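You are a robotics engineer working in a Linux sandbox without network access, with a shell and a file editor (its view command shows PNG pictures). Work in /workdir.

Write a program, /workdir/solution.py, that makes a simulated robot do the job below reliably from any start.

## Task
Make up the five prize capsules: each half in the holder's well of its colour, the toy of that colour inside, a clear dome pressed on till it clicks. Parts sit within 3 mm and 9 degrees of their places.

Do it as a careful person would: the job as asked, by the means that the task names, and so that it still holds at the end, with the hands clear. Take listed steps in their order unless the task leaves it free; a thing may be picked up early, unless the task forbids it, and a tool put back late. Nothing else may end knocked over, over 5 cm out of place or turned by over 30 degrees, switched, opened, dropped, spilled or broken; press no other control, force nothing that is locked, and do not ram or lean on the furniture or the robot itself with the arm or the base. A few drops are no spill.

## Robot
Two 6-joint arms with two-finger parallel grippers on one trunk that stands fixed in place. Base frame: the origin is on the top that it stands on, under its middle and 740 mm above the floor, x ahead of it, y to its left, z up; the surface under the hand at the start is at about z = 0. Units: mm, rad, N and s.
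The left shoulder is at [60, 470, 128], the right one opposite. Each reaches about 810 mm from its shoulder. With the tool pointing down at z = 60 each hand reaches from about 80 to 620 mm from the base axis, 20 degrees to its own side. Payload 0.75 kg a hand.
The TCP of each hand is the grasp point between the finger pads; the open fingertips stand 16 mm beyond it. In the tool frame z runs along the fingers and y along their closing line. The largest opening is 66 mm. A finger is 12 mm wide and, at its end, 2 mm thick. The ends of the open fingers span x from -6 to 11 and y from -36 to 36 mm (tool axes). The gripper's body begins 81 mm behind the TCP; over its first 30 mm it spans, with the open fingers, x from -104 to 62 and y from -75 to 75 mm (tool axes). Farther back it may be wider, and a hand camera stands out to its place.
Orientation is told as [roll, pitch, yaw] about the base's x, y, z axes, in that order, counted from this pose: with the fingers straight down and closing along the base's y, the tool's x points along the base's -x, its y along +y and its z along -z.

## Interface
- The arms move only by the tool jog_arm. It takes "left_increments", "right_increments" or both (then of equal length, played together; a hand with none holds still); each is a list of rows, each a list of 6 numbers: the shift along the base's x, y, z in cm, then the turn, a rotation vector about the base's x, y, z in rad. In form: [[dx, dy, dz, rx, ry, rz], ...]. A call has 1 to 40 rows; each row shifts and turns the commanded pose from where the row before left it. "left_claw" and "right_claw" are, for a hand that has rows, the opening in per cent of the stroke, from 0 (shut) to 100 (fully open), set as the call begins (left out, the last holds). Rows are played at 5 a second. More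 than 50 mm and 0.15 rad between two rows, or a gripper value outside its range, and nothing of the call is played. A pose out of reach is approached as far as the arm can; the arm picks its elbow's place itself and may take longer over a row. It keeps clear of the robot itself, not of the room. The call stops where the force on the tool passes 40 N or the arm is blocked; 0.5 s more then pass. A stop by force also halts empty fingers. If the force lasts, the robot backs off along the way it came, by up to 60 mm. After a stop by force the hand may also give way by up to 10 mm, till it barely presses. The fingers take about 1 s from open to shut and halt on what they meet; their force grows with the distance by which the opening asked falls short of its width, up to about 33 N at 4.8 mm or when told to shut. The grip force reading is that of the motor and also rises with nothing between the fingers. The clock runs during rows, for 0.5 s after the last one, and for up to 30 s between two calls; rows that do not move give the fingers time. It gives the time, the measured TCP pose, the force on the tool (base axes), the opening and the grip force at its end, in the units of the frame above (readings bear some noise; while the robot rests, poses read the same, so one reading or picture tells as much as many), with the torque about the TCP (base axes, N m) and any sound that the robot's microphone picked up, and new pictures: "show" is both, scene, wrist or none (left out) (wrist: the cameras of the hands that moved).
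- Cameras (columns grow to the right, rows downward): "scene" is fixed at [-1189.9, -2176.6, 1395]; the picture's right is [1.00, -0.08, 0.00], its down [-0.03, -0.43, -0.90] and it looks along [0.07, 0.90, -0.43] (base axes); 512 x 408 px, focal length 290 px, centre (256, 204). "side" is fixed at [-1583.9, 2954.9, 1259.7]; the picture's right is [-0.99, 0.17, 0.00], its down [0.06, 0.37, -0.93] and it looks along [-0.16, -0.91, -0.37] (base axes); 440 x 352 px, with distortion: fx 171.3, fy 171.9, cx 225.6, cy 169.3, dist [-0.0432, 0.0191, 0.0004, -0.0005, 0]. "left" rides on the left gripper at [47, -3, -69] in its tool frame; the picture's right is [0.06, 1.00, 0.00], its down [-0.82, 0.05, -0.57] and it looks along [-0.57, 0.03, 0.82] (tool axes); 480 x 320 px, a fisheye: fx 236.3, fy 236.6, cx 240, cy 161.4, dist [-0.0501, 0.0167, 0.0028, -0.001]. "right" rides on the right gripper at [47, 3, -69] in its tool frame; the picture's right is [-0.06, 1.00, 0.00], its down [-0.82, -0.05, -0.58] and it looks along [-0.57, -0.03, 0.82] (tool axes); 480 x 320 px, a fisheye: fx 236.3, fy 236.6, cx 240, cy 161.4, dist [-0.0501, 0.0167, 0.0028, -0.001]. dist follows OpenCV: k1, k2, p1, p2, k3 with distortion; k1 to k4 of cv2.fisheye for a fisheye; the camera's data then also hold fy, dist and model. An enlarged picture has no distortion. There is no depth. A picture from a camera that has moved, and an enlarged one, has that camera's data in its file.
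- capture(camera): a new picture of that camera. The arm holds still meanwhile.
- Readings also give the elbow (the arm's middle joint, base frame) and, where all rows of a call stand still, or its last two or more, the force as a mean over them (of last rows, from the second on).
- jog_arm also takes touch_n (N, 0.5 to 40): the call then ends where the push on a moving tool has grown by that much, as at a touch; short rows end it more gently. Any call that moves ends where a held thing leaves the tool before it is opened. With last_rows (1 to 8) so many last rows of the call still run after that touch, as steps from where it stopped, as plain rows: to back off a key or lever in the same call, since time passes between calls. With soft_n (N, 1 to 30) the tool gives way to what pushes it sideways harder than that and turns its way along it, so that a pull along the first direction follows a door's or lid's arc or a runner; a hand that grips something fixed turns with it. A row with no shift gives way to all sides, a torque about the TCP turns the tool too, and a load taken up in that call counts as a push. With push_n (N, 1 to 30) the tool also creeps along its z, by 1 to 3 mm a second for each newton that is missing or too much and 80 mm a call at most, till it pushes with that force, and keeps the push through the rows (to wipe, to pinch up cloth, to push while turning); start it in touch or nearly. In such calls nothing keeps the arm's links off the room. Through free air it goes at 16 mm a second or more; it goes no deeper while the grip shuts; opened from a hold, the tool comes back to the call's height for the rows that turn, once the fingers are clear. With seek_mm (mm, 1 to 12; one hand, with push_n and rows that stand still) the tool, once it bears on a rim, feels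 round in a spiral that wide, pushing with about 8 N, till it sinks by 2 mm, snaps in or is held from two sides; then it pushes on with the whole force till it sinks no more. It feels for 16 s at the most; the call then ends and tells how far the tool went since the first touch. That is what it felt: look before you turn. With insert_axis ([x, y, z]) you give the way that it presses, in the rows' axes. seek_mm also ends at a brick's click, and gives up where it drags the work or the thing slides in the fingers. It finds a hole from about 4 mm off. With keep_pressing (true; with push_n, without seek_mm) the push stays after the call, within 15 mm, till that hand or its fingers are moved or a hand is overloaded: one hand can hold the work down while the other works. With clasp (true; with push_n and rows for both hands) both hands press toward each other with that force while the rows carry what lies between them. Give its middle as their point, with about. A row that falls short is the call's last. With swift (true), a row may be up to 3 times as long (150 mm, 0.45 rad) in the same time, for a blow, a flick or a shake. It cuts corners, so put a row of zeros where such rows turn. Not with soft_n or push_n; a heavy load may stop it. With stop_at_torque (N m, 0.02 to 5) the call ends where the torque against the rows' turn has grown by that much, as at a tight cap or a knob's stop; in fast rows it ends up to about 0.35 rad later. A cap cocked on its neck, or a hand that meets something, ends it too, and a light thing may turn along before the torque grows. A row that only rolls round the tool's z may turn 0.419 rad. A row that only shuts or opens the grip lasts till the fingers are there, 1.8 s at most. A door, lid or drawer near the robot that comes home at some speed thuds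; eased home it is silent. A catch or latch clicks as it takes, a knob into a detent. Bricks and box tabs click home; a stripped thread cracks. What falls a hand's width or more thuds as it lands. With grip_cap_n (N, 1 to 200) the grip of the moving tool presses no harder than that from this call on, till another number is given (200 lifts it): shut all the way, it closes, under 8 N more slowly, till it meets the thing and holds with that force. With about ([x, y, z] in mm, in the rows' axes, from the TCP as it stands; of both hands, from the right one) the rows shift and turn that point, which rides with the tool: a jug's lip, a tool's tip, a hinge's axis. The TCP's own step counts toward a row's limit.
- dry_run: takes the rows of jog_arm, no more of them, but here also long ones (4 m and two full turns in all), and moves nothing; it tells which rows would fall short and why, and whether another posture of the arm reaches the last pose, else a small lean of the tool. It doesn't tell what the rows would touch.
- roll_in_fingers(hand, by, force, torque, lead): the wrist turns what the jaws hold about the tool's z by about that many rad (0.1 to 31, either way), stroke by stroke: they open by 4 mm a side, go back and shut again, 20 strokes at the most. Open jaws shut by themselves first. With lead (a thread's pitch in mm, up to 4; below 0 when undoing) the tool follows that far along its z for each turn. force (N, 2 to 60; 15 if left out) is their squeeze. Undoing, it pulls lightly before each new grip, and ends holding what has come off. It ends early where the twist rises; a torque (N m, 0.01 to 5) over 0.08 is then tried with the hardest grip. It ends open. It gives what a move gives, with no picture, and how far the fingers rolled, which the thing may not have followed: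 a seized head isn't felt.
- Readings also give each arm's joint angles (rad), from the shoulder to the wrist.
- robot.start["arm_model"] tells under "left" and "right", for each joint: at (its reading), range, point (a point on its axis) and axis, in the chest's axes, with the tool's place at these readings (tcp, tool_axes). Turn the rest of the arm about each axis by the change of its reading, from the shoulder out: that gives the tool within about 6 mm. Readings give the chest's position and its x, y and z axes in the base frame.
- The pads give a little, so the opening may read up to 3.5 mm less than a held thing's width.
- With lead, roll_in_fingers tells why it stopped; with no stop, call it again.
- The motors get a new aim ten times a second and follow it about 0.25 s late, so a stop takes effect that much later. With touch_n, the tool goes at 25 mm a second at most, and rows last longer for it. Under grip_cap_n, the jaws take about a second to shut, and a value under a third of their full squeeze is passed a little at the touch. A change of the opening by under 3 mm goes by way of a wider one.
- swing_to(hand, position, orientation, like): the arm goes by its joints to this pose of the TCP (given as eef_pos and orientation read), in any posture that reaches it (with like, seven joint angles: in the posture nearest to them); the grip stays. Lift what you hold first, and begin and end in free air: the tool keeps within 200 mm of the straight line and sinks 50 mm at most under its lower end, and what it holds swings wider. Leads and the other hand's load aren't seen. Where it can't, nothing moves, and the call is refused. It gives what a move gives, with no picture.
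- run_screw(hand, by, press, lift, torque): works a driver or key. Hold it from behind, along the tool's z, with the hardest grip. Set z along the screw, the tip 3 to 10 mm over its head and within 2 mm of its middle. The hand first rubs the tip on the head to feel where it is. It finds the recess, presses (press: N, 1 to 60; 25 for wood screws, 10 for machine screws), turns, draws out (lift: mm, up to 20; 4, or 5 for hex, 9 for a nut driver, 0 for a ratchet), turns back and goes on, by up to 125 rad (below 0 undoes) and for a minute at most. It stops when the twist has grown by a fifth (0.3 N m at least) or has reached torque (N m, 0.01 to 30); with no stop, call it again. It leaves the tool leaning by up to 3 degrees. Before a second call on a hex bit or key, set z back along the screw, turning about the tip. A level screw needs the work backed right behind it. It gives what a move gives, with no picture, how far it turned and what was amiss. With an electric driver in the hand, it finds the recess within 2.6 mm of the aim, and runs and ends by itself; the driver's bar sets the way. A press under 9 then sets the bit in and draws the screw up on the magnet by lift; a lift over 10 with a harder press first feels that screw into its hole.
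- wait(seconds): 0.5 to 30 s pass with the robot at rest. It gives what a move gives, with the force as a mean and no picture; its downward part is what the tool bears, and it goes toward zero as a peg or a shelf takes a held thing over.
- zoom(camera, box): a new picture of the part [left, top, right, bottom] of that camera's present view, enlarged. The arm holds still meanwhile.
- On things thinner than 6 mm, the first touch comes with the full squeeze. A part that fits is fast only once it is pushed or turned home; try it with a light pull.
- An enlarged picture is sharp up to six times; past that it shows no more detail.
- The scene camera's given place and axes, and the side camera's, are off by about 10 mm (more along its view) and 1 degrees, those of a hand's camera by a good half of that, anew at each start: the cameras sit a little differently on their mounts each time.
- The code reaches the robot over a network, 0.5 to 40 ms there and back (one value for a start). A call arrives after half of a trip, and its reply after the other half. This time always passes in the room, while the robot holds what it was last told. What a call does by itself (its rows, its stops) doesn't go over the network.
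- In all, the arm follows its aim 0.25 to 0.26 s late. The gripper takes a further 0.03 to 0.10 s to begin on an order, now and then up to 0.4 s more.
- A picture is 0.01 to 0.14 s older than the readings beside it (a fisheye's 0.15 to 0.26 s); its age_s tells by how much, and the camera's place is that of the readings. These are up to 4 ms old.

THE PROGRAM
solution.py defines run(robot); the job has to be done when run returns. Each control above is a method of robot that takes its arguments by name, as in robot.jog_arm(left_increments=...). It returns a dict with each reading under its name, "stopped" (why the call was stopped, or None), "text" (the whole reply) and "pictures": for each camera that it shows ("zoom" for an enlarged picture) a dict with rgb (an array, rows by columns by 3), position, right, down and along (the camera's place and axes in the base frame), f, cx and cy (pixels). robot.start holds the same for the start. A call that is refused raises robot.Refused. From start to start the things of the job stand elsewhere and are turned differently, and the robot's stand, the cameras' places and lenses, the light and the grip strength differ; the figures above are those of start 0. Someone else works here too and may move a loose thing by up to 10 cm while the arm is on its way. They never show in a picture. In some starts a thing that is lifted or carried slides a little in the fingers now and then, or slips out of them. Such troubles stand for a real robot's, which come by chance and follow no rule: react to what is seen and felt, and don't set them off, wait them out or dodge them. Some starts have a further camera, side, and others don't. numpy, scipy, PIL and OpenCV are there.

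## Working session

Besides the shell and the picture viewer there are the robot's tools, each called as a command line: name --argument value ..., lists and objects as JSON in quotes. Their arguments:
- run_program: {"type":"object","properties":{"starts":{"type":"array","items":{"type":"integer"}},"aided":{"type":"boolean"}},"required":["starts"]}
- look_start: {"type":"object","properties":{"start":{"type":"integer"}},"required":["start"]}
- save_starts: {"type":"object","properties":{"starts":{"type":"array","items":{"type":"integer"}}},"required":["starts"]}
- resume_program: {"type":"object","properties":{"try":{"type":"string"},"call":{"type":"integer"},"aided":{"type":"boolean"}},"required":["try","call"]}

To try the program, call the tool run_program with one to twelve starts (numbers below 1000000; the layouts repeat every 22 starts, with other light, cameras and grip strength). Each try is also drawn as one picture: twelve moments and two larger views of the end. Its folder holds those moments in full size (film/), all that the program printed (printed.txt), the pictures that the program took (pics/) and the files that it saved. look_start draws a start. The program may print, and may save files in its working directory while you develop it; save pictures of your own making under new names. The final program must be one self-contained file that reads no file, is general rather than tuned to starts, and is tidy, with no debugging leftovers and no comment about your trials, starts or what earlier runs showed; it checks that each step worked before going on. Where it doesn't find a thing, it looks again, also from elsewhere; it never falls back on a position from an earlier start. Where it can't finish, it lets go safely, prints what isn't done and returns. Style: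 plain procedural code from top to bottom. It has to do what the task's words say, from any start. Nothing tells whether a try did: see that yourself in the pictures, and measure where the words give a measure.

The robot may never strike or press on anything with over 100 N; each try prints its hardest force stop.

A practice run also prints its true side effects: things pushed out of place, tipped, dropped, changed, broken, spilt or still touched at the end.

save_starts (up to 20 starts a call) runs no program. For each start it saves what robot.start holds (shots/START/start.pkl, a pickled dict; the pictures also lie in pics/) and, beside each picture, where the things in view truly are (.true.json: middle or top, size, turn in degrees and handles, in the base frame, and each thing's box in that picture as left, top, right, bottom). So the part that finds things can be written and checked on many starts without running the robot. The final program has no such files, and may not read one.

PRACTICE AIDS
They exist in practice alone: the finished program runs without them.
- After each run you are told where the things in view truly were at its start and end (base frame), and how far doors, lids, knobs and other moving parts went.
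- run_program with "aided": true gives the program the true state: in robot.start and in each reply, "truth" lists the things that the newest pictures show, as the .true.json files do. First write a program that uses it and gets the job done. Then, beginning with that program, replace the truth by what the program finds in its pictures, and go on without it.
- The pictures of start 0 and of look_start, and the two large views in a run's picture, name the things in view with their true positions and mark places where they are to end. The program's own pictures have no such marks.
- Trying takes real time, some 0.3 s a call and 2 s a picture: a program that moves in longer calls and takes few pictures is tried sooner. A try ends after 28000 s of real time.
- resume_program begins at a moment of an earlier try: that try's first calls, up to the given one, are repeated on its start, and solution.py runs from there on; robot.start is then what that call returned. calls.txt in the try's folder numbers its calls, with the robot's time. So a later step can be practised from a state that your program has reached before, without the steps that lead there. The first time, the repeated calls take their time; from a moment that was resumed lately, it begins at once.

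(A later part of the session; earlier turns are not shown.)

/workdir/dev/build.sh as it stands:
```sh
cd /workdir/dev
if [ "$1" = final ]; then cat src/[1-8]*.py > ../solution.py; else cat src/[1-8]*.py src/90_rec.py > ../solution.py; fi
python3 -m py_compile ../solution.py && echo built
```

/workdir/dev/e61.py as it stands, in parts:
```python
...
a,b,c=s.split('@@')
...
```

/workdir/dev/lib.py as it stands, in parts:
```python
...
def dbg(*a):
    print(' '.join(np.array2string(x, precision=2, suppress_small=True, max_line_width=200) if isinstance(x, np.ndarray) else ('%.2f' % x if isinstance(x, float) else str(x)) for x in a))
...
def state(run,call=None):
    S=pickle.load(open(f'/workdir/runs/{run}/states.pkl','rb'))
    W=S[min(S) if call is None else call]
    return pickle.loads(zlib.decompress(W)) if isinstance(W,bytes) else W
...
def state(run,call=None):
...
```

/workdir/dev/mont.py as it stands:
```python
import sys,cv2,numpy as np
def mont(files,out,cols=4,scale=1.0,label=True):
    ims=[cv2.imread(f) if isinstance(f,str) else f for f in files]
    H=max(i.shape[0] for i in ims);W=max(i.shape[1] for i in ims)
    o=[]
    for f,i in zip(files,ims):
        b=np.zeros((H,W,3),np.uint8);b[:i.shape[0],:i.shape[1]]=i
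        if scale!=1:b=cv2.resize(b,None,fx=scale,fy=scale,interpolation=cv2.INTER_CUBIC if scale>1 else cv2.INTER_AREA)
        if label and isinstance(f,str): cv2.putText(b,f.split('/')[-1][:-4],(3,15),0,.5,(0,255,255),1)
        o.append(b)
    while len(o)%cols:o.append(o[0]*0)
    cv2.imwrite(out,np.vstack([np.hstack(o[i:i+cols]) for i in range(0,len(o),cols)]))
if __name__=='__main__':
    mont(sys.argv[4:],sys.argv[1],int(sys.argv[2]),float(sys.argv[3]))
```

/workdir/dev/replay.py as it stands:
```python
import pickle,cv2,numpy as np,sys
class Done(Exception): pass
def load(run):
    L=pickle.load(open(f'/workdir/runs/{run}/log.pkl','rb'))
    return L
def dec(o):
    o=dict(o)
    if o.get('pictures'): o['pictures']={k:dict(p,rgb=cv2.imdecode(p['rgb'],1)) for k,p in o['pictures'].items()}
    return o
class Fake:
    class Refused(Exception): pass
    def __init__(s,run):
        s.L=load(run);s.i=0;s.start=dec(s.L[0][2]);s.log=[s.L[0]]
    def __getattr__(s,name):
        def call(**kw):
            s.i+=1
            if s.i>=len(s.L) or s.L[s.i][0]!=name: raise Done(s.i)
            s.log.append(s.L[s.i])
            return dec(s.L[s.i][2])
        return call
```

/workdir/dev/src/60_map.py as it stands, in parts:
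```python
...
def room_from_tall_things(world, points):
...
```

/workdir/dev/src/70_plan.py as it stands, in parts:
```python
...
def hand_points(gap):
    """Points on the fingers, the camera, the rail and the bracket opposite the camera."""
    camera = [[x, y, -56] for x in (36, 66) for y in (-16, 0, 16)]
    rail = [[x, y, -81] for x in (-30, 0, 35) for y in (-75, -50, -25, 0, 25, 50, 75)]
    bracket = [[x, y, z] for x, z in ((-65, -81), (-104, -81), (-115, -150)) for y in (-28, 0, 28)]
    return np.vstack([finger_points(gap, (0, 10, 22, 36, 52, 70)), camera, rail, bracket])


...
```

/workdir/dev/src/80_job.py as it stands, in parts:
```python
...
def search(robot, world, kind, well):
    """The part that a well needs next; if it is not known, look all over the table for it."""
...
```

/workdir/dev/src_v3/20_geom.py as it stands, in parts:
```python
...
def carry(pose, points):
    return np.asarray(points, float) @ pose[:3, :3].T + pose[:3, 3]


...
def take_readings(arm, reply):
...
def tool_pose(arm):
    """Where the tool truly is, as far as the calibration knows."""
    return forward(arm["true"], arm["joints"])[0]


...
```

```bash
cd /workdir/dev; sed -i 's/    L=pickle.load(open(r+.\/log.pkl.,.rb.)); arms=state(run)\[.arms.\]/    try: L=pickle.load(open(r+"\/log.pkl","rb")); arms=state(run)["arms"]\n    except Exception: continue/' t56.py; python3 t56.py 016 017 019 021 022 2>&1 | tail -4
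```

```text
pig fall:move(x,y) tilt-before
   4:(3,-4)t0 4:(0,0)t0 5:(0,0)t0 5:(1,1)t0 6:(0,0)t0 7:(4,1)t0 7:(-1,-1)t0 7:(3,3)t1 7:(3,0)t0 7:(0,0)t0 8:(2,1)t0 8:(-0,-1)t0 8:(2,-2)t1 8:(-1,-1)t0 9:(-0,-1)t1 9:(2,3)t0 9:(3,-0)t0 9:(1,1)t0 9:(3,1)t1 9:(-2,-1)t0 9:(4,-1)t0 9:(0,-1)t0 9:(2,2)t10 10:(2,-1)t0 10:(3,2)t0 10:(3,2)t4 10:(-3,1)t0 10:(5,4)t1 11:(-3,-1)t1 11:(-2,-1)t0 11:(-3,1)t1 12:(1,-3)t5 12:(4,1)t0 12:(-4,-4)t0 12:(-3,0)t0 12:(-1,0)t0 12:(0,0)t0 12:(1,-2)t1 13:(-1,1)t5 14:(-3,1)t1 14:(-4,-2)t0 14:(-8,-4)t0 16:(-1,-1)t93
frog fall:move(x,y) tilt-before
   14:(-3,1)t159 14:(-2,0)t0 14:(0,0)t0 14:(1,-1)t0 15:(-0,-1)t0 15:(0,1)t0 15:(-1,1)t0 15:(-1,-7)t0 16:(-2,1)t1 16:(-1,-0)t1 16:(1,1)t1 16:(-0,1)t0 16:(1,-0)t0 16:(-1,-1)t0 16:(-1,-0)t0 17:(1,1)t1 17:(0,0)t0 17:(2,-0)t0 17:(-1,2)t0 17:(1,-1)t0 18:(2,0)t1 18:(1,0)t1 18:(-6,-7)t33 18:(-0,1)t0 18:(-0,1)t0 19:(0,0)t0 19:(0,0)t1 19:(0,0)t0 19:(-0,2)t0 19:(-1,2)t0 19:(-0,1)t0 19:(-1,2)t0 19:(-2,1)t0 19:(0,0)t0 20:(0,1)t1 20:(-1,0)t3 20:(-1,-3)t1 20:(-1,-0)t1 20:(-1,-1)t1 20:(2,-1)t0 21:(0,0)t0 21:(0,0)t1 21:(1,-3)t1 21:(0,4)t0 21:(-1,4)t0 22:(1,2)t1
```

```bash
cd /workdir/dev; cat > t57.py <<'E'
exec(open('lib.py').read())
import re
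for r in sorted(sum([glob.glob('/workdir/runs/%s_*'%b) for b in sys.argv[1:]],[])):
    run=r.split('/')[-1]
    try: ls=open(r+'/dbg.txt').read().split('\n')
    except Exception: continue
    L=None
    for k,l in enumerate(ls):
        m=re.search(r'========= (\w+) (\w+)',l)
        if m: kind,col=m[1],m[2]
        m=re.search(r'\[(\d+)\] close_on -> True ([\d.]+)',l)
        if m: c0,g0=int(m[1]),float(m[2])
        m=re.search(r'\[(\d+)\] fit_part TROUBLE it slipped',l)
        if m:
            if L is None: L=pickle.load(open(r+'/log.pkl','rb'))
            i=int(m[1]); h='left' if 'left_increments' in L[i][1] else 'right'
            gaps=[o[h+'_finger_gap'] for n,kw,o in L[c0:i+1] if n=='jog_arm']
            print(run,kind,col,'calls',c0,i,'dt %.1f'%(L[i][2]['time']-L[c0][2]['time']),'at',np.round(L[i][2][h+'_eef_pos']),'gaps',gaps,L[i][2].get('heard'))
E
python3 t57.py 01 015 016 017 019 021 022 2>&1 | cut -c1-190
```

```text
Traceback (most recent call last):
  File "/workdir/dev/t57.py", line 17, in <module>
    gaps=[o[h+'_finger_gap'] for n,kw,o in L[c0:i+1] if n=='jog_arm']
                                             ^^
NameError: name 'c0' is not defined
```

```bash
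cd /workdir/dev; sed -i 's/^    L=None$/    L=None; c0=None/; s/        if m:\n            if L/XX/' t57.py; python3 - <<'E'
s=open('/workdir/dev/t57.py').read()
s=s.replace("        if m:\n            if L is None","        if m and c0:\n            if L is None")
open('/workdir/dev/t57.py','w').write(s)
E
python3 t57.py 016 017 019 021 022 2>&1 | cut -c1-190
```

```text
017_start11 toy green calls 290 293 dt 2.8 at [449.  30.  47.] gaps [21.1, 20.8, 8.6] None
017_start14 toy yellow calls 632 634 dt 1.6 at [508.  77.  41.] gaps [13.0, 0.0] None
019_start14 toy yellow calls 284 286 dt 1.8 at [507.  79.  39.] gaps [14.5, 0.0] None
019_start24 toy pink calls 439 450 dt 11.2 at [315. -58.  69.] gaps [14.9, 14.9, 14.9, 14.9, 14.9, 14.9, 14.9, 14.9, 0.0] None
019_start25 toy yellow calls 305 307 dt 2.1 at [152. -69.  39.] gaps [18.5, 0.0] None
019_start28 toy red calls 226 228 dt 1.5 at [489. -59.  33.] gaps [27.8, 9.0] None
019_start30 toy pink calls 433 435 dt 1.4 at [151.  53.  39.] gaps [24.8, 4.6] None
019_start34 toy yellow calls 299 301 dt 1.9 at [108.  58.  45.] gaps [17.1, 0.0] None
021_start27 toy red calls 230 241 dt 11.2 at [ 348. -143.   64.] gaps [12.7, 12.7, 12.7, 12.7, 12.7, 12.7, 12.7, 12.7, 0.0] None
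021_start35 toy green calls 295 297 dt 1.6 at [512. 208.  37.] gaps [18.0, 0.0] None
021_start35 toy pink calls 347 350 dt 2.4 at [155.  64.  78.] gaps [14.5, 14.5, 7.2] None
021_start39 toy green calls 312 314 dt 1.9 at [528.  66.  34.] gaps [19.6, 0.0] None
021_start39 toy green calls 444 446 dt 1.4 at [526.  56.  29.] gaps [21.0, 0.0] None
021_start43 toy green calls 352 354 dt 1.5 at [ 190. -129.   40.] gaps [19.5, 0.0] None
```

```bash
cd /workdir/dev; cat > t58.py <<'E'
exec(open('lib.py').read())
for r in sorted(sum([glob.glob('/workdir/runs/%s_*'%b) for b in sys.argv[1:]],[])):
    run=r.split('/')[-1]; L=pickle.load(open(r+'/log.pkl','rb')); W=state(run); arms=W['arms']; out=[]; least=(99,0)
    first=min(pickle.load(open(r+'/states.pkl','rb')))
    for i,(n,kw,o) in enumerate(L):
        if n!='jog_arm': continue
        h='left' if 'left_increments' in kw else 'right'; arm=[x for x in arms if x['name']==h][0]
        take_readings(arm,o)
        room=room_from_tall_things(W,carry(tool_pose(arm),hand_points(arm['gap'])))
        least=min(least,(round(float(room)),i))
        if kw.get('touch_n')==15 and np.linalg.norm(np.array(kw[h+'_increments'])[:,:3],axis=1).max()>1.5 and room<3: out.append((i,round(float(room)),bool(o['stopped'])))
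    print(run,'least',least,'first',first,out)
E
python3 t58.py 022
```

```text
022_start31 least (9, 466) first 64 []
022_start32 least (33, 448) first 64 []
022_start33 least (12, 71) first 64 []
022_start39 least (12, 603) first 64 []
022_start45 least (21, 107) first 64 []
022_start46 least (15, 349) first 64 []
022_start47 least (13, 73) first 64 []
022_start48 least (12, 254) first 64 []
022_start49 least (21, 326) first 64 []
022_start50 least (12, 79) first 64 []
022_start51 least (12, 431) first 64 []
022_start52 least (18, 327) first 64 []
```

```bash
cd /workdir/dev; sh build.sh final; cd ..; wc -l solution.py; awk 'length>120' solution.py; grep -n "open(\|pickle\|dbg\|truth" solution.py; python3 - <<'E'
import ast,re
s=open('/workdir/solution.py').read(); t=ast.parse(s)
names=[n.name for n in t.body if isinstance(n,(ast.FunctionDef,ast.ClassDef))]
for n in t.body:
    if isinstance(n,ast.Assign):
        for x in ast.walk(n.targets[0]):
            if isinstance(x,ast.Name): names.append(x.id)
print('unused:',[n for n in names if len(re.findall(r'\b%s\b'%n,s))<2])
for f in ast.walk(t):
    if isinstance(f,ast.FunctionDef):
        used={x.id for x in ast.walk(f) if isinstance(x,ast.Name) and isinstance(x.ctx,ast.Load)}
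        st={x.id for x in ast.walk(f) if isinstance(x,ast.Name) and isinstance(x.ctx,ast.Store)}|{a.arg for a in f.args.args}
        if st-used-{'_'}: print(f.name,st-used-{'_'})
E
grep -n "#" solution.py | cut -c1-150; md5sum solution.py
```

```text
built
1699 solution.py
unused: ['run']
16:# Colours, once the table is made grey: lowest hue, highest hue, least saturation.
20:# The holder, in its own frame: x along the row of wells, origin on the table.
25:# The parts: radius and height, the height of their foot in a finished capsule, and of the fingertips on them.
31:# Toys are held as high as their flanks are steep, for the fingers reach only a little way into a half.
34:MOST_TROUBLES = 5   # per step, before it is given up
37:# The round parts: (radius, height) along their outline, and of further circles that show as edges.
44:FAINT_HINT, CLEAR_HINT = 0.035, 0.06   # how well a dome shows in a wide picture
46:# The hand, in the tool frame.
53:SLACK = np.array([3.2, 10.5, 8.0, 0.0, 4.0, 0.0]) * 1e-3   # half of each joint's dead band
55:SAG = 12.0   # how far below its path the hand may pass
59:# The robot's stand and its mast, which leans back, as upright cylinders (x, y, radius, top).
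62:# The map of the table.
71:# ---------------------------------------------------------------- geometry
139:# ---------------------------------------------------------------- arms
318:# ---------------------------------------------------------------- pictures
440:# ---------------------------------------------------------------- holder and calibration
467:    masks["red"] |= masks.pop("pink")   # a pink ring's edges blend to red
535:    values = np.zeros(7)   # the pose's change, then the pixels by which bright parts look too large
705:# ---------------------------------------------------------------- parts from close by
797:    # Seen slantwise, its height makes it look longer along the line of sight.
850:# ---------------------------------------------------------------- what stands where
959:    cards = np.maximum.accumulate(large_patches(covered & (mosaic.min(2) > 1.3)))   # with all that is behind them
1000:# ---------------------------------------------------------------- planning
1026:    if part["kind"] == "toy":   # slanting fingers would squeeze it out forward unless they reach low
1095:    roll_cost = 100.0 if TOYS.get(part["colour"]) == "frog" else 25.0   # it is too flat for a finger held high
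1171:# ---------------------------------------------------------------- finding and gripping
1216:            if score > CLEAR_HINT:   # it may have been moved
1401:# ---------------------------------------------------------------- seating
1455:        hidden |= spots[:, 1] < view["centre"][1] - 0.78 * view["f"]   # beyond the top of the camera's picture
1523:        # Above the toy the fingers close a little, so that the half cannot cling to them.
1629:# ---------------------------------------------------------------- the job
dd9f667aee94440fea48e5d0dc6a8bba  solution.py
```

run_program --starts '[53,54,55,56,57,58,59,60,61,62,63]'

```text
start 53: the program ran to its end; ended at 814 s after 634 calls; force stops 0; side effects: none; picture: runs/023_start53/film.png
truly, at the start (base frame, mm): capsule holder middle [280.0, -67.0, 14.0], turned -90.0 degrees; capsule half middle [108.0, -80.0, 16.0], turned -33.0 degrees; toy car middle [340.0, -333.0, 9.0], turned -87.0 degrees; capsule half middle [452.0, -413.0, 16.0], turned 20.0 degrees; toy duck middle [301.0, -280.0, 11.0], turned 108.0 degrees; capsule half middle [409.0, 203.0, 16.0], turned 119.0 degrees; toy frog middle [394.0, -88.0, 9.0], turned 172.0 degrees; capsule half middle [382.0, -4.0, 16.0], turned 30.0 degrees; toy die middle [271.0, 181.0, 10.0], turned 18.0 degrees; capsule half middle [135.0, 63.0, 16.0], turned -133.0 degrees; toy pig middle [44.0, -103.0, 10.0], turned -106.0 degrees; capsule dome middle [464.0, -148.0, 13.0], turned -107.0 degrees; capsule dome middle [604.0, -256.0, 13.0], turned -161.0 degrees; capsule dome middle [440.0, -223.0, 13.0], turned -85.0 degrees; capsule dome middle [368.0, 342.0, 13.0], turned -110.0 degrees; capsule dome middle [492.0, 212.0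, 13.0], turned -176.0 degrees
truly, at the end (base frame, mm): capsule holder middle [280.0, -67.0, 14.0], turned -90.0 degrees; capsule half middle [278.0, 66.0, 28.0], turned 0.0 degrees; toy car middle [278.0, 65.0, 25.0], turned -63.0 degrees; capsule half middle [280.0, 0.0, 28.0], turned 83.0 degrees; toy duck middle [279.0, 0.0, 27.0], turned 69.0 degrees; capsule half middle [279.0, -67.0, 28.0], turned 90.0 degrees; toy frog middle [278.0, -65.0, 25.0], turned 144.0 degrees; capsule half middle [280.0, -134.0, 28.0], turned 30.0 degrees; toy die middle [280.0, -134.0, 26.0], turned -33.0 degrees; capsule half middle [282.0, -199.0, 28.0], turned -165.0 degrees; toy pig middle [283.0, -200.0, 26.0], turned 165.0 degrees; capsule dome middle [279.0, -67.0, 51.0], turned -83.0 degrees; capsule dome middle [282.0, -199.0, 51.0], turned -64.0 degrees; capsule dome middle [280.0, -134.0, 51.0], turned -61.0 degrees; capsule dome middle [278.0, 66.0, 51.0], turned -149.0 degrees; capsule dome middle [280.0, 0.0, 51.0], turned 172.0 degrees

start 54: the program ran to its end; ended at 672 s after 522 calls; force stops 0; side effects: none; picture: runs/023_start54/film.png
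truly, at the start (base frame, mm): capsule holder middle [133.0, -15.0, 14.0], turned 94.0 degrees; capsule half middle [355.0, -348.0, 16.0], turned 83.0 degrees; toy duck middle [375.0, -285.0, 11.0], turned -137.0 degrees; capsule half middle [385.0, 259.0, 16.0], turned -17.0 degrees; toy frog middle [261.0, -104.0, 9.0], turned 172.0 degrees; capsule half middle [254.0, 216.0, 16.0], turned 41.0 degrees; toy die middle [249.0, 360.0, 10.0], turned 93.0 degrees; capsule half middle [436.0, 181.0, 16.0], turned -81.0 degrees; toy pig middle [349.0, 194.0, 10.0], turned 170.0 degrees; capsule dome middle [288.0, -18.0, 13.0], turned -108.0 degrees; capsule dome middle [383.0, -83.0, 13.0], turned -167.0 degrees; capsule dome middle [338.0, 370.0, 13.0], turned -14.0 degrees; capsule dome middle [362.0, 91.0, 13.0], turned 146.0 degrees; leaflet middle [654.0, 36.0, 133.0], turned -88.0 degrees; party chew carton middle [700.0, -420.0, 50.0], turned -87.0 degrees
truly, at the end (base frame, mm): capsule holder middle [133.0, -15.0, 14.0], turned 94.0 degrees; capsule half middle [142.0, -147.0, 28.0], turned 136.0 degrees; toy car middle [144.0, -147.0, 25.0], turned -105.0 degrees; capsule half middle [137.0, -82.0, 28.0], turned -103.0 degrees; toy duck middle [137.0, -82.0, 27.0], turned -104.0 degrees; capsule half middle [133.0, -15.0, 28.0], turned -65.0 degrees; toy frog middle [133.0, -13.0, 25.0], turned 171.0 degrees; capsule half middle [128.0, 51.0, 28.0], turned 13.0 degrees; toy die middle [129.0, 52.0, 26.0], turned 10.0 degrees; capsule half middle [125.0, 116.0, 28.0], turned -122.0 degrees; toy pig middle [126.0, 114.0, 26.0], turned 100.0 degrees; capsule dome middle [133.0, -15.0, 51.0], turned -124.0 degrees; capsule dome middle [137.0, -82.0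, 51.0], turned -41.0 degrees; capsule dome middle [142.0, -147.0, 51.0], turned -141.0 degrees; capsule dome middle [125.0, 116.0, 51.0], turned -72.0 degrees; capsule dome middle [128.0, 51.0, 51.0], turned 117.0 degrees

start 55: the program ran to its end; ended at 786 s after 585 calls; force stops 0; side effects: none; picture: runs/023_start55/film.png
truly, at the start (base frame, mm): capsule holder middle [163.0, 64.0, 14.0], turned -77.0 degrees; capsule half middle [166.0, -203.0, 16.0], turned -166.0 degrees; toy car middle [363.0, 28.0, 9.0], turned -110.0 degrees; capsule half middle [400.0, -129.0, 16.0], turned 28.0 degrees; toy duck middle [348.0, -30.0, 11.0], turned 19.0 degrees; capsule half middle [326.0, 314.0, 16.0], turned -115.0 degrees; capsule half middle [289.0, 410.0, 16.0], turned -170.0 degrees; toy die middle [520.0, -38.0, 10.0], turned 147.0 degrees; capsule half middle [186.0, 296.0, 16.0], turned -48.0 degrees; toy pig middle [427.0, -193.0, 10.0], turned -154.0 degrees; capsule dome middle [522.0, 31.0, 13.0], turned 62.0 degrees; capsule dome middle [582.0, -277.0, 13.0], turned 69.0 degrees; capsule dome middle [482.0, -274.0, 13.0], turned 90.0 degrees; capsule dome middle [448.0, 357.0, 13.0], turned -45.0 degrees; capsule dome middle [491.0, 191.0, 13.0], turned -93.0 degrees; leaflet middle [710.0, -9.0, 133.0], turned -89.0 degrees
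truly, at the end (base frame, mm): capsule holder middle [163.0, 64.0, 14.0], turned -77.0 degrees; toy car middle [133.0, 192.0, 25.0], turned -78.0 degrees; capsule half middle [149.0, 127.0, 28.0], turned 72.0 degrees; toy duck middle [150.0, 127.0, 27.0], turned 118.0 degrees; capsule half middle [164.0, 64.0, 28.0], turned -153.0 degrees; capsule half middle [178.0, -1.0, 28.0], turned 124.0 degrees; toy die middle [180.0, 0.0, 26.0], turned 108.0 degrees; capsule half middle [193.0, -65.0, 28.0], turned -64.0 degrees; toy pig middle [194.0, -61.0, 26.0], turned -110.0 degrees; capsule dome middle [164.0, 64.0, 51.0], turned 27.0 degrees; capsule dome middle [193.0, -65.0, 51.0], turned 131.0 degrees; capsule dome middle [178.0, -1.0, 51.0], turned 140.0 degrees; capsule dome middle [133.0, 193.0, 51.0], turned -104.0 degrees; capsule dome middle [149.0, 127.0, 51.0], turned -136.0 degrees

start 56: the program ran to its end; ended at 998 s after 748 calls; force stops 0; side effects: none; picture: runs/023_start56/film.png
truly, at the start (base frame, mm): capsule holder middle [205.0, 73.0, 14.0], turned -95.0 degrees; capsule half middle [291.0, -285.0, 16.0], turned 18.0 degrees; toy car middle [307.0, 298.0, 9.0], turned -39.0 degrees; capsule half middle [53.0, -269.0, 16.0], turned 7.0 degrees; toy duck middle [269.0, -155.0, 11.0], turned -12.0 degrees; toy frog middle [382.0, -269.0, 9.0], turned 14.0 degrees; capsule half middle [340.0, 142.0, 16.0], turned -99.0 degrees; toy die middle [310.0, 218.0, 10.0], turned 179.0 degrees; capsule half middle [407.0, 266.0, 16.0], turned 138.0 degrees; toy pig middle [349.0, -32.0, 10.0], turned -59.0 degrees; capsule dome middle [353.0, -175.0, 13.0], turned 7.0 degrees; capsule dome middle [438.0, 98.0, 13.0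], turned 33.0 degrees; capsule dome middle [137.0, 318.0, 13.0], turned 79.0 degrees; capsule dome middle [341.0, 409.0, 13.0], turned 64.0 degrees; leaflet middle [612.0, 51.0, 133.0], turned -90.0 degrees
truly, at the end (base frame, mm): capsule holder middle [205.0, 73.0, 14.0], turned -95.0 degrees; capsule half middle [216.0, 205.0, 28.0], turned 107.0 degrees; toy car middle [216.0, 205.0, 25.0], turned -60.0 degrees; toy duck middle [211.0, 138.0, 27.0], turned 169.0 degrees; toy frog middle [205.0, 75.0, 25.0], turned 19.0 degrees; capsule half middle [200.0, 6.0, 28.0], turned -124.0 degrees; toy die middle [202.0, 8.0, 26.0], turned 107.0 degrees; capsule half middle [194.0, -60.0, 28.0], turned 91.0 degrees; toy pig middle [195.0, -60.0, 26.0], turned -109.0 degrees; capsule dome middle [200.0, 6.0, 51.0], turned 137.0 degrees; capsule dome middle [194.0, -60.0, 51.0], turned 35.0 degrees; capsule dome middle [204.0, 73.0, 51.0], turned 8.0 degrees; capsule dome middle [210.0, 138.0, 51.0], turned 8.0 degrees; capsule dome middle [216.0, 205.0, 51.0], turned 17.0 degrees; party chew carton middle [650.0, -420.0, 50.0], turned -87.0 degrees

start 57: the program ran to its end; ended at 711 s after 547 calls; force stops 0; side effects: none; picture: runs/023_start57/film.png
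truly, at the start (base frame, mm): capsule holder middle [266.0, 106.0, 14.0], turned -90.0 degrees; capsule half middle [84.0, 41.0, 16.0], turned 84.0 degrees; capsule half middle [431.0, -122.0, 16.0], turned -123.0 degrees; toy duck middle [466.0, 104.0, 11.0], turned -112.0 degrees; capsule half middle [406.0, 201.0, 16.0], turned -5.0 degrees; toy frog middle [509.0, 205.0, 9.0], turned 66.0 degrees; capsule half middle [377.0, 23.0, 16.0], turned 128.0 degrees; toy die middle [328.0, 336.0, 10.0], turned -70.0 degrees; capsule half middle [178.0, 358.0, 16.0], turned -8.0 degrees; toy pig middle [152.0, 64.0, 10.0], turned -110.0 degrees; capsule dome middle [217.0, -258.0, 13.0], turned 118.0 degrees; capsule dome middle [356.0, -158.0, 13.0], turned 4.0 degrees; capsule dome middle [403.0, -274.0, 13.0], turned 73.0 degrees; capsule dome middle [287.0, 478.0, 13.0], turned -23.0 degrees; capsule dome middle [91.0, 138.0, 13.0], turned -85.0 degrees; leaflet middle [655.0, 78.0, 133.0], turned -91.0 degrees
truly, at the end (base frame, mm): capsule holder middle [266.0, 106.0, 14.0], turned -90.0 degrees; capsule half middle [265.0, 238.0, 28.0], turned 147.0 degrees; capsule half middle [266.0, 172.0, 28.0], turned -59.0 degrees; toy duck middle [266.0, 174.0, 27.0], turned -51.0 degrees; capsule half middle [265.0, 106.0, 28.0], turned -28.0 degrees; toy frog middle [266.0, 102.0, 25.0], turned 103.0 degrees; capsule half middle [265.0, 39.0, 28.0], turned 119.0 degrees; toy die middle [265.0, 40.0, 26.0], turned -63.0 degrees; capsule half middle [265.0, -27.0, 28.0], turned -32.0 degrees; toy pig middle [267.0, -23.0, 26.0], turned -114.0 degrees; capsule dome middle [265.0, 39.0, 51.0], turned 133.0 degrees; capsule dome middle [265.0, 106.0, 51.0], turned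 57.0 degrees; capsule dome middle [265.0, -27.0, 51.0], turned 107.0 degrees; capsule dome middle [265.0, 238.0, 51.0], turned -72.0 degrees; capsule dome middle [266.0, 172.0, 51.0], turned -56.0 degrees

start 58: the program ran to its end; ended at 780 s after 590 calls; force stops 0; side effects: none; picture: runs/023_start58/film.png
truly, at the start (base frame, mm): capsule holder middle [278.0, 74.0, 14.0], turned -93.0 degrees; capsule half middle [475.0, -48.0, 16.0], turned -57.0 degrees; toy car middle [375.0, 69.0, 9.0], turned 7.0 degrees; capsule half middle [375.0, -333.0, 16.0], turned 1.0 degrees; toy duck middle [506.0, 70.0, 11.0], turned -14.0 degrees; capsule half middle [139.0, 355.0, 16.0], turned 49.0 degrees; toy frog middle [391.0, -99.0, 9.0], turned -88.0 degrees; capsule half middle [103.0, 183.0, 16.0], turned 81.0 degrees; toy die middle [380.0, -45.0, 10.0], turned 47.0 degrees; capsule half middle [344.0, 381.0, 16.0], turned 107.0 degrees; toy pig middle [166.0, 111.0, 10.0], turned -165.0 degrees; capsule dome middle [505.0, -207.0, 13.0], turned -16.0 degrees; capsule dome middle [175.0, -105.0, 13.0], turned 10.0 degrees; capsule dome middle [78.0, -189.0, 13.0], turned 150.0 degrees; capsule dome middle [429.0, 422.0, 13.0], turned -177.0 degrees; capsule dome middle [394.0, 300.0, 13.0], turned 69.0 degrees
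truly, at the end (base frame, mm): capsule holder middle [277.0, 75.0, 14.0], turned -93.0 degrees; toy car middle [284.0, 208.0, 25.0], turned -51.0 degrees; capsule half middle [280.0, 142.0, 28.0], turned 87.0 degrees; toy duck middle [283.0, 140.0, 27.0], turned -49.0 degrees; capsule half middle [278.0, 75.0, 28.0], turned 41.0 degrees; toy frog middle [278.0, 73.0, 25.0], turned 33.0 degrees; capsule half middle [274.0, 8.0, 28.0], turned 98.0 degrees; toy die middle [274.0, 7.0, 26.0], turned 65.0 degrees; capsule half middle [271.0, -57.0, 28.0], turned 58.0 degrees; toy pig middle [273.0, -59.0, 26.0], turned -70.0 degrees; capsule dome middle [271.0, -57.0, 51.0], turned 16.0 degrees; capsule dome middle [278.0, 75.0, 51.0], turned -18.0 degrees; capsule dome middle [274.0, 8.0, 51.0], turned 129.0 degrees; capsule dome middle [283.0, 207.0, 51.0], turned 141.0 degrees; capsule dome middle [280.0, 142.0, 51.0], turned 41.0 degrees

start 59: the program ran to its end; ended at 894 s after 671 calls; force stops 0; side effects: none; picture: runs/023_start59/film.png
truly, at the start (base frame, mm): capsule holder middle [275.0, 34.0, 14.0], turned -81.0 degrees; capsule half middle [162.0, -288.0, 16.0], turned -86.0 degrees; toy car middle [439.0, 160.0, 9.0], turned -127.0 degrees; capsule half middle [306.0, -236.0, 16.0], turned -5.0 degrees; toy duck middle [155.0, -59.0, 11.0], turned 32.0 degrees; capsule half middle [312.0, 508.0, 16.0], turned -134.0 degrees; toy frog middle [415.0, -224.0, 9.0], turned -31.0 degrees; capsule half middle [392.0, -29.0, 16.0], turned 168.0 degrees; toy die middle [141.0, 63.0, 10.0], turned -68.0 degrees; capsule half middle [530.0, 384.0, 16.0], turned 149.0 degrees; toy pig middle [127.0, 229.0, 10.0], turned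 75.0 degrees; capsule dome middle [472.0, -46.0, 13.0], turned -127.0 degrees; capsule dome middle [356.0, -338.0, 13.0], turned -98.0 degrees; capsule dome middle [437.0, -145.0, 13.0], turned -154.0 degrees; capsule dome middle [379.0, 361.0, 13.0], turned -46.0 degrees; capsule dome middle [442.0, 74.0, 13.0], turned 114.0 degrees
truly, at the end (base frame, mm): capsule holder middle [275.0, 34.0, 14.0], turned -81.0 degrees; toy car middle [255.0, 164.0, 25.0], turned -57.0 degrees; capsule half middle [265.0, 100.0, 28.0], turned 23.0 degrees; capsule half middle [276.0, 34.0, 28.0], turned 156.0 degrees; toy frog middle [277.0, 31.0, 25.0], turned 11.0 degrees; capsule half middle [285.0, -32.0, 28.0], turned 179.0 degrees; toy die middle [286.0, -32.0, 26.0], turned -118.0 degrees; capsule half middle [295.0, -97.0, 28.0], turned 99.0 degrees; toy pig middle [292.0, -93.0, 26.0], turned 28.0 degrees; capsule dome middle [276.0, 34.0, 51.0], turned -60.0 degrees; capsule dome middle [295.0, -97.0, 51.0], turned -30.0 degrees; capsule dome middle [285.0, -32.0, 51.0], turned -150.0 degrees; capsule dome middle [255.0, 165.0, 51.0], turned -86.0 degrees; capsule dome middle [265.0, 100.0, 51.0], turned 98.0 degrees

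start 60: the program ran to its end; ended at 669 s after 526 calls; force stops 0; side effects: none; picture: runs/023_start60/film.png
truly, at the start (base frame, mm): capsule holder middle [318.0, 77.0, 14.0], turned 86.0 degrees; capsule half middle [187.0, -126.0, 16.0], turned -110.0 degrees; toy car middle [545.0, -154.0, 9.0], turned 99.0 degrees; capsule half middle [531.0, -218.0, 16.0], turned -160.0 degrees; toy duck middle [427.0, 290.0, 11.0], turned 140.0 degrees; capsule half middle [444.0, 165.0, 16.0], turned -83.0 degrees; toy frog middle [542.0, 232.0, 9.0], turned -133.0 degrees; capsule half middle [161.0, 292.0, 16.0], turned 96.0 degrees; toy die middle [431.0, 77.0, 10.0], turned -97.0 degrees; capsule half middle [495.0, 352.0, 16.0], turned 0.0 degrees; toy pig middle [164.0, 104.0, 10.0], turned -104.0 degrees; capsule dome middle [220.0, -274.0, 13.0], turned 16.0 degrees; capsule dome middle [349.0, -191.0, 13.0], turned 50.0 degrees; capsule dome middle [434.0, -78.0, 13.0], turned -85.0 degrees; capsule dome middle [371.0, 490.0, 13.0], turned 148.0 degrees; capsule dome middle [289.0, 319.0, 13.0], turned 70.0 degrees
truly, at the end (base frame, mm): capsule holder middle [318.0, 77.0, 14.0], turned 86.0 degrees; capsule half middle [310.0, -56.0, 28.0], turned -121.0 degrees; toy car middle [309.0, -57.0, 25.0], turned -120.0 degrees; capsule half middle [314.0, 10.0, 28.0], turned -122.0 degrees; toy duck middle [315.0, 9.0, 27.0], turned 121.0 degrees; capsule half middle [318.0, 77.0, 28.0], turned -102.0 degrees; toy frog middle [318.0, 77.0, 25.0], turned -165.0 degrees; capsule half middle [323.0, 143.0, 28.0], turned 107.0 degrees; toy die middle [324.0, 143.0, 26.0], turned -144.0 degrees; capsule half middle [326.0, 208.0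, 28.0], turned -31.0 degrees; toy pig middle [323.0, 212.0, 26.0], turned -40.0 degrees; capsule dome middle [310.0, -56.0, 51.0], turned 23.0 degrees; capsule dome middle [314.0, 10.0, 51.0], turned 68.0 degrees; capsule dome middle [318.0, 77.0, 51.0], turned -41.0 degrees; capsule dome middle [326.0, 208.0, 51.0], turned 99.0 degrees; capsule dome middle [323.0, 143.0, 51.0], turned 51.0 degrees

start 61: the program ran to its end; ended at 800 s after 604 calls; force stops 0; side effects: none; picture: runs/023_start61/film.png
truly, at the start (base frame, mm): capsule holder middle [239.0, 44.0, 14.0], turned 90.0 degrees; capsule half middle [112.0, -307.0, 16.0], turned -6.0 degrees; toy car middle [360.0, -196.0, 9.0], turned 52.0 degrees; capsule half middle [239.0, -277.0, 16.0], turned 178.0 degrees; toy duck middle [464.0, -26.0, 11.0], turned 4.0 degrees; capsule half middle [393.0, 132.0, 16.0], turned 175.0 degrees; toy frog middle [533.0, 70.0, 9.0], turned 34.0 degrees; capsule half middle [344.0, 387.0, 16.0], turned -86.0 degrees; toy die middle [322.0, -246.0, 10.0], turned 66.0 degrees; capsule half middle [295.0, 305.0, 16.0], turned 31.0 degrees; toy pig middle [414.0, -15.0, 10.0], turned -177.0 degrees; capsule dome middle [352.0, 32.0, 13.0], turned 36.0 degrees; capsule dome middle [397.0, -107.0, 13.0], turned -124.0 degrees; capsule dome middle [500.0, -266.0, 13.0], turned -151.0 degrees; capsule dome middle [514.0, 184.0, 13.0], turned 176.0 degrees; capsule dome middle [525.0, -62.0, 13.0], turned 163.0 degrees
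truly, at the end (base frame, mm): capsule holder middle [239.0, 44.0, 14.0], turned 90.0 degrees; capsule half middle [240.0, -87.0, 28.0], turned -11.0 degrees; toy car middle [240.0, -88.0, 25.0], turned 65.0 degrees; capsule half middle [239.0, -22.0, 28.0], turned -161.0 degrees; toy duck middle [239.0, -23.0, 27.0], turned 113.0 degrees; capsule half middle [239.0, 43.0, 28.0], turned 150.0 degrees; toy frog middle [239.0, 44.0, 25.0], turned 17.0 degrees; capsule half middle [238.0, 110.0, 28.0], turned -139.0 degrees; toy die middle [238.0, 111.0, 26.0], turned 116.0 degrees; capsule half middle [238.0, 177.0, 28.0], turned 2.0 degrees; toy pig middle [239.0, 179.0, 26.0], turned -47.0 degrees; capsule dome middle [238.0, 110.0, 51.0], turned 29.0 degrees; capsule dome middle [239.0, -22.0, 51.0], turned -102.0 degrees; capsule dome middle [240.0, -87.0, 51.0], turned -111.0 degrees; capsule dome middle [238.0, 177.0, 51.0], turned 150.0 degrees

start 62: the program ran to its end; ended at 875 s after 649 calls; force stops 0; side effects: none; picture: runs/023_start62/film.png
truly, at the start (base frame, mm): capsule holder middle [357.0, 37.0, 14.0], turned -89.0 degrees; capsule half middle [480.0, -439.0, 16.0], turned 106.0 degrees; toy car middle [449.0, 183.0, 9.0], turned -145.0 degrees; capsule half middle [138.0, -196.0, 16.0], turned 1.0 degrees; toy duck middle [269.0, -219.0, 11.0], turned 154.0 degrees; capsule half middle [184.0, 114.0, 16.0], turned 56.0 degrees; toy frog middle [250.0, -163.0, 9.0], turned -164.0 degrees; capsule half middle [228.0, 299.0, 16.0], turned 136.0 degrees; capsule half middle [374.0, 308.0, 16.0], turned -3.0 degrees; toy pig middle [161.0, 4.0, 10.0], turned 170.0 degrees; capsule dome middle [391.0, -430.0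, 13.0], turned -160.0 degrees; capsule dome middle [490.0, -44.0, 13.0], turned 8.0 degrees; capsule dome middle [444.0, -267.0, 13.0], turned -161.0 degrees; capsule dome middle [265.0, 419.0, 13.0], turned -81.0 degrees; capsule dome middle [468.0, 99.0, 13.0], turned 43.0 degrees; leaflet middle [687.0, 83.0, 133.0], turned -89.0 degrees
truly, at the end (base frame, mm): capsule holder middle [356.0, 37.0, 14.0], turned -89.0 degrees; capsule half middle [354.0, 169.0, 28.0], turned -168.0 degrees; toy car middle [354.0, 169.0, 25.0], turned 133.0 degrees; capsule half middle [355.0, 104.0, 28.0], turned 57.0 degrees; toy duck middle [353.0, 108.0, 27.0], turned -48.0 degrees; capsule half middle [357.0, 38.0, 28.0], turned 73.0 degrees; toy frog middle [360.0, 38.0, 25.0], turned -147.0 degrees; capsule half middle [357.0, -28.0, 28.0], turned 120.0 degrees; toy die middle [355.0, -26.0, 26.0], turned 52.0 degrees; capsule half middle [359.0, -94.0, 28.0], turned -59.0 degrees; toy pig middle [362.0, -92.0, 26.0], turned -122.0 degrees; capsule dome middle [359.0, -94.0, 51.0], turned -116.0 degrees; capsule dome middle [357.0, 38.0, 51.0], turned 23.0 degrees; capsule dome middle [357.0, -28.0, 51.0], turned -133.0 degrees; capsule dome middle [354.0, 169.0, 51.0], turned -146.0 degrees; capsule dome middle [355.0, 104.0, 51.0], turned 34.0 degrees

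start 63: the program ran to its end; ended at 752 s after 558 calls; force stops 0; side effects: none; picture: runs/023_start63/film.png
truly, at the start (base frame, mm): capsule holder middle [315.0, 20.0, 14.0], turned -90.0 degrees; capsule half middle [144.0, -49.0, 16.0], turned -75.0 degrees; toy car middle [447.0, 306.0, 9.0], turned 70.0 degrees; capsule half middle [230.0, -228.0, 16.0], turned -47.0 degrees; toy duck middle [399.0, 34.0, 11.0], turned 166.0 degrees; capsule half middle [533.0, 395.0, 16.0], turned 49.0 degrees; toy frog middle [462.0, 153.0, 9.0], turned -39.0 degrees; capsule half middle [424.0, 235.0, 16.0], turned 90.0 degrees; toy die middle [447.0, -51.0, 10.0], turned -2.0 degrees; capsule half middle [263.0, 253.0, 16.0], turned 67.0 degrees; toy pig middle [325.0, -242.0, 10.0], turned 130.0 degrees; capsule dome middle [584.0, -256.0, 13.0], turned 154.0 degrees; capsule dome middle [530.0, -37.0, 13.0], turned -72.0 degrees; capsule dome middle [529.0, -145.0, 13.0], turned 106.0 degrees; capsule dome middle [127.0, 99.0, 13.0], turned 126.0 degrees; capsule dome middle [540.0, 192.0, 13.0], turned -22.0 degrees
truly, at the end (base frame, mm): capsule holder middle [315.0, 20.0, 14.0], turned -90.0 degrees; capsule half middle [314.0, 152.0, 28.0], turned -46.0 degrees; toy car middle [314.0, 152.0, 25.0], turned 129.0 degrees; capsule half middle [315.0, 85.0, 28.0], turned -36.0 degrees; toy duck middle [313.0, 87.0, 27.0], turned 118.0 degrees; capsule half middle [315.0, 21.0, 28.0], turned -1.0 degrees; toy frog middle [313.0, 23.0, 25.0], turned -149.0 degrees; capsule half middle [314.0, -47.0, 28.0], turned 59.0 degrees; toy die middle [313.0, -46.0, 26.0], turned -31.0 degrees; capsule half middle [314.0, -112.0, 28.0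], turned 18.0 degrees; toy pig middle [312.0, -114.0, 26.0], turned 60.0 degrees; capsule dome middle [314.0, -112.0, 51.0], turned 144.0 degrees; capsule dome middle [315.0, 21.0, 51.0], turned -25.0 degrees; capsule dome middle [314.0, -47.0, 51.0], turned 95.0 degrees; capsule dome middle [315.0, 85.0, 51.0], turned 150.0 degrees; capsule dome middle [314.0, 152.0, 51.0], turned -32.0 degrees
```

```bash
cd /workdir/runs; md5sum ../solution.py; for d in 023_*; do echo "$d printed: $(cat $d/printed.txt | wc -c) pics: $(ls $d/pics | wc -l)"; done; tail -14 023_start61/calls.txt | cut -c1-260; ls 023_start61/pics | tail -6; grep -c . 023_start61/calls.txt
```

```text
dd9f667aee94440fea48e5d0dc6a8bba  ../solution.py
023_start53 printed: 0 pics: 326
023_start54 printed: 0 pics: 274
023_start55 printed: 0 pics: 304
023_start56 printed: 0 pics: 338
023_start57 printed: 0 pics: 280
023_start58 printed: 0 pics: 300
023_start59 printed: 0 pics: 348
023_start60 printed: 0 pics: 272
023_start61 printed: 0 pics: 304
023_start62 printed: 0 pics: 322
023_start63 printed: 0 pics: 284
591 783.5 s jog_arm
592 785.0 s jog_arm
593 786.0 s jog_arm
594 786.9 s jog_arm
595 787.8 s jog_arm
596 789.8 s jog_arm
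597 790.7 s jog_arm
598 792.1 s jog_arm
599 793.4 s jog_arm
600 795.1 s jog_arm
601 795.2 s zoom
602 796.5 s jog_arm
603 799.2 s jog_arm
604 800.2 s jog_arm
640_zoom.json
640_zoom.png
641_zoom.json
641_zoom.png
653_zoom.json
653_zoom.png
604
```

```bash
cd /workdir/runs; cat 023_start61/pics/653_zoom.json | head -c 900; echo; ls 023_start61/pics | grep -c true; ls 023_start61 023_start61/film; cat > ../dev/t59.py <<'E'
import sys,glob,cv2,numpy as np
ims=[]
for r in sys.argv[1:]:
    fs=sorted(glob.glob('/workdir/runs/%s/pics/*_zoom.png'%r))
    for f in fs[-4:]:
        im=cv2.resize(cv2.imread(f),(240,240),interpolation=cv2.INTER_AREA)
        cv2.putText(im,r[9:]+' '+f.split('/')[-1][:3],(4,18),0,.6,(0,255,255),2); ims.append(im)
while len(ims)%8: ims.append(ims[0]*0)
cv2.imwrite('/workdir/v/a.png',np.vstack([np.hstack(ims[k:k+8]) for k in range(0,len(ims),8)]))
E
python3 ../dev/t59.py 023_start55 023_start56 023_start57 023_start58 023_start59 023_start61
```

```text
{"position": [213.7, 205.8, 187.6], "right": [0.8706, 0.4895, 0.0505], "down": [0.3683, -0.7162, 0.5927], "along": [0.3263, -0.4974, -0.8038], "f": 754.1, "cx": 231.0, "cy": 549.1, "age_s": 0.22}
0
023_start61:
calls.txt
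film
film.png
pics
printed.txt
solution.py

023_start61/film:
00_0s.png
01_39s.png
02_68s.png
03_107s.png
04_155s.png
05_195s.png
06_271s.png
07_336s.png
08_462s.png
09_641s.png
10_711s.png
11_800s.png
```

View /workdir/v/a.png

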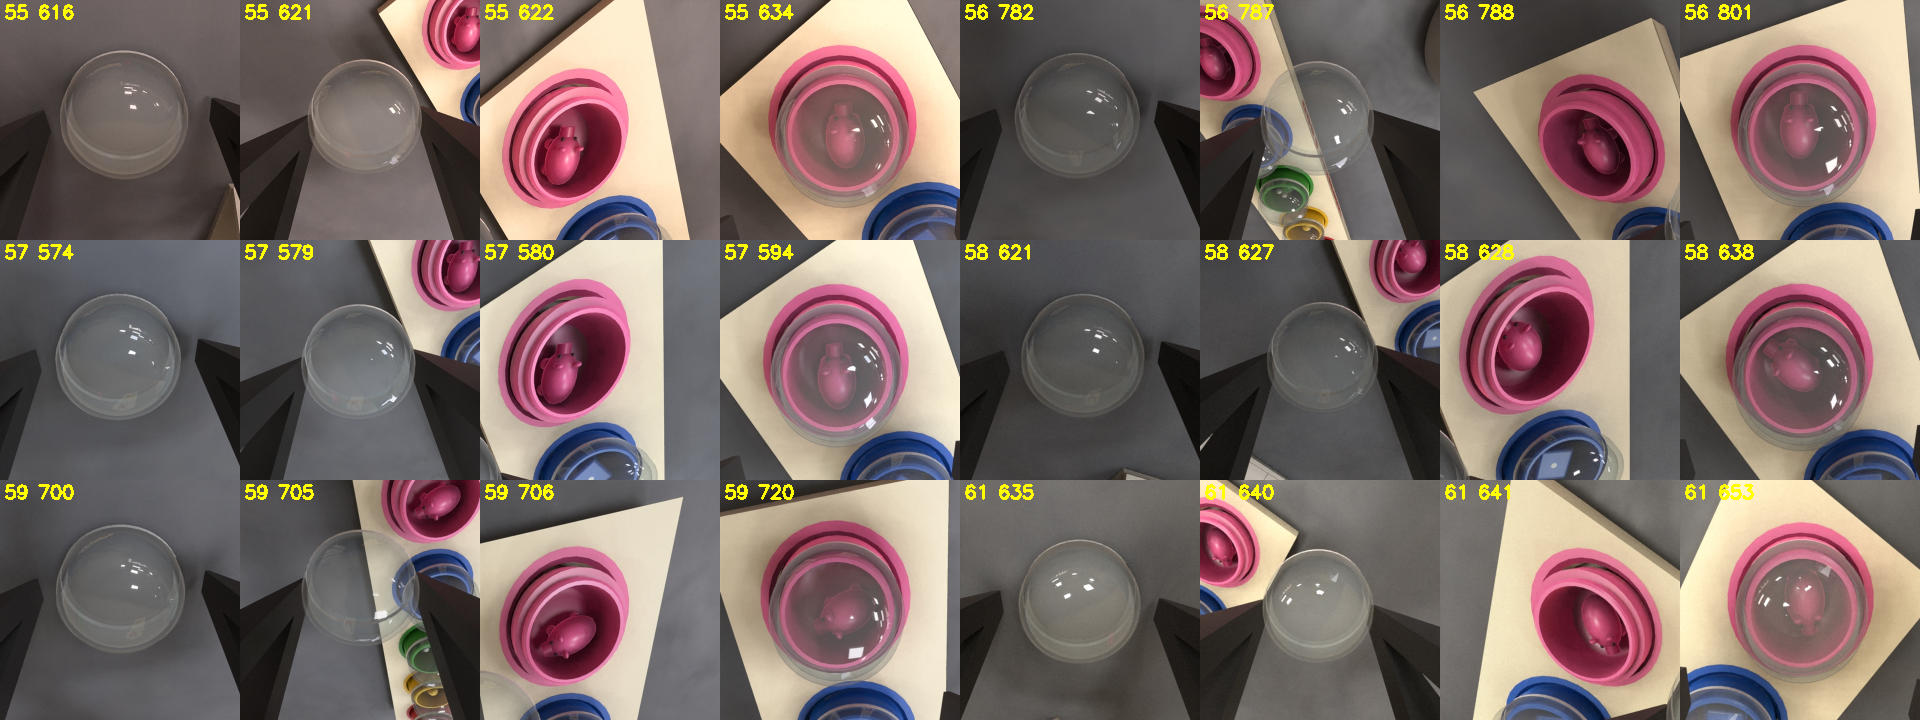

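```bash
cd /workdir/dev; cat > t60.py <<'E'
import sys,glob,cv2,json,numpy as np
H={9:(280,-67,-90),10:(133,-15,94),11:(163,64,-77),12:(205,73,-95),13:(266,106,-90),14:(278,74,-93),15:(275,34,-81),16:(318,77,86),17:(239,44,90),18:(357,37,-89),19:(315,20,-90),
   0:(317,51,-91),1:(310,5,86),2:(315,70,-90),3:(258,71,-89),4:(280,33,-89),5:(341,-13,93),6:(255,47,-93),7:(363,-47,1),8:(264,91,-94)}
for s in (20,21):
    t=[x for x in json.load(open(f'/workdir/shots/{s}/pics/000_left.true.json'))['things'] if 'holder' in x['name']][0]; H[s]=(*t['centre'][:2],t['yaw'])
rows=[]
for r in sorted(glob.glob('/workdir/runs/%s_*'%sys.argv[1])):
    s=int(r.split('start')[1]); x,y,a=H[s%22]; a=np.radians(a)
    wells=np.array([[x+66*k*np.cos(a),y+66*k*np.sin(a)] for k in range(-2,3)]); last={}
    for f in sorted(glob.glob(r+'/pics/*_zoom.json'),key=lambda f:int(f.split('/')[-1].split('_')[0])):
        c=json.load(open(f)); p=np.array(c['position'])
        d=np.array(c['along'])+np.array(c['right'])*(240-c['cx'])/c['f']+np.array(c['down'])*(240-c['cy'])/c['f']
        q=(p+d*(38-p[2])/d[2])[:2]; k=np.linalg.norm(wells-q,axis=1)
        if k.min()<30 and c['f']>600: last[k.argmin()]=f
    row=[]
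    for k in range(5):
        im=cv2.resize(cv2.imread(last[k][:-4]+'png'),(170,170),interpolation=cv2.INTER_AREA)
        cv2.putText(im,'%d/%s'%(s,last[k].split('/')[-1][:3]),(2,14),0,.5,(255,255,0),2); row.append(im)
    rows.append(np.hstack(row))
if len(rows)%2: rows.append(rows[0]*0)
cv2.imwrite('/workdir/v/a.png',np.vstack([np.hstack(rows[k:k+2]) for k in range(0,len(rows),2)]))
E
python3 t60.py 023; cut -d' ' -f4- ../runs/023_start56/calls.txt | sort | uniq -c
```

```text
    583 jog_arm
    165 zoom
```

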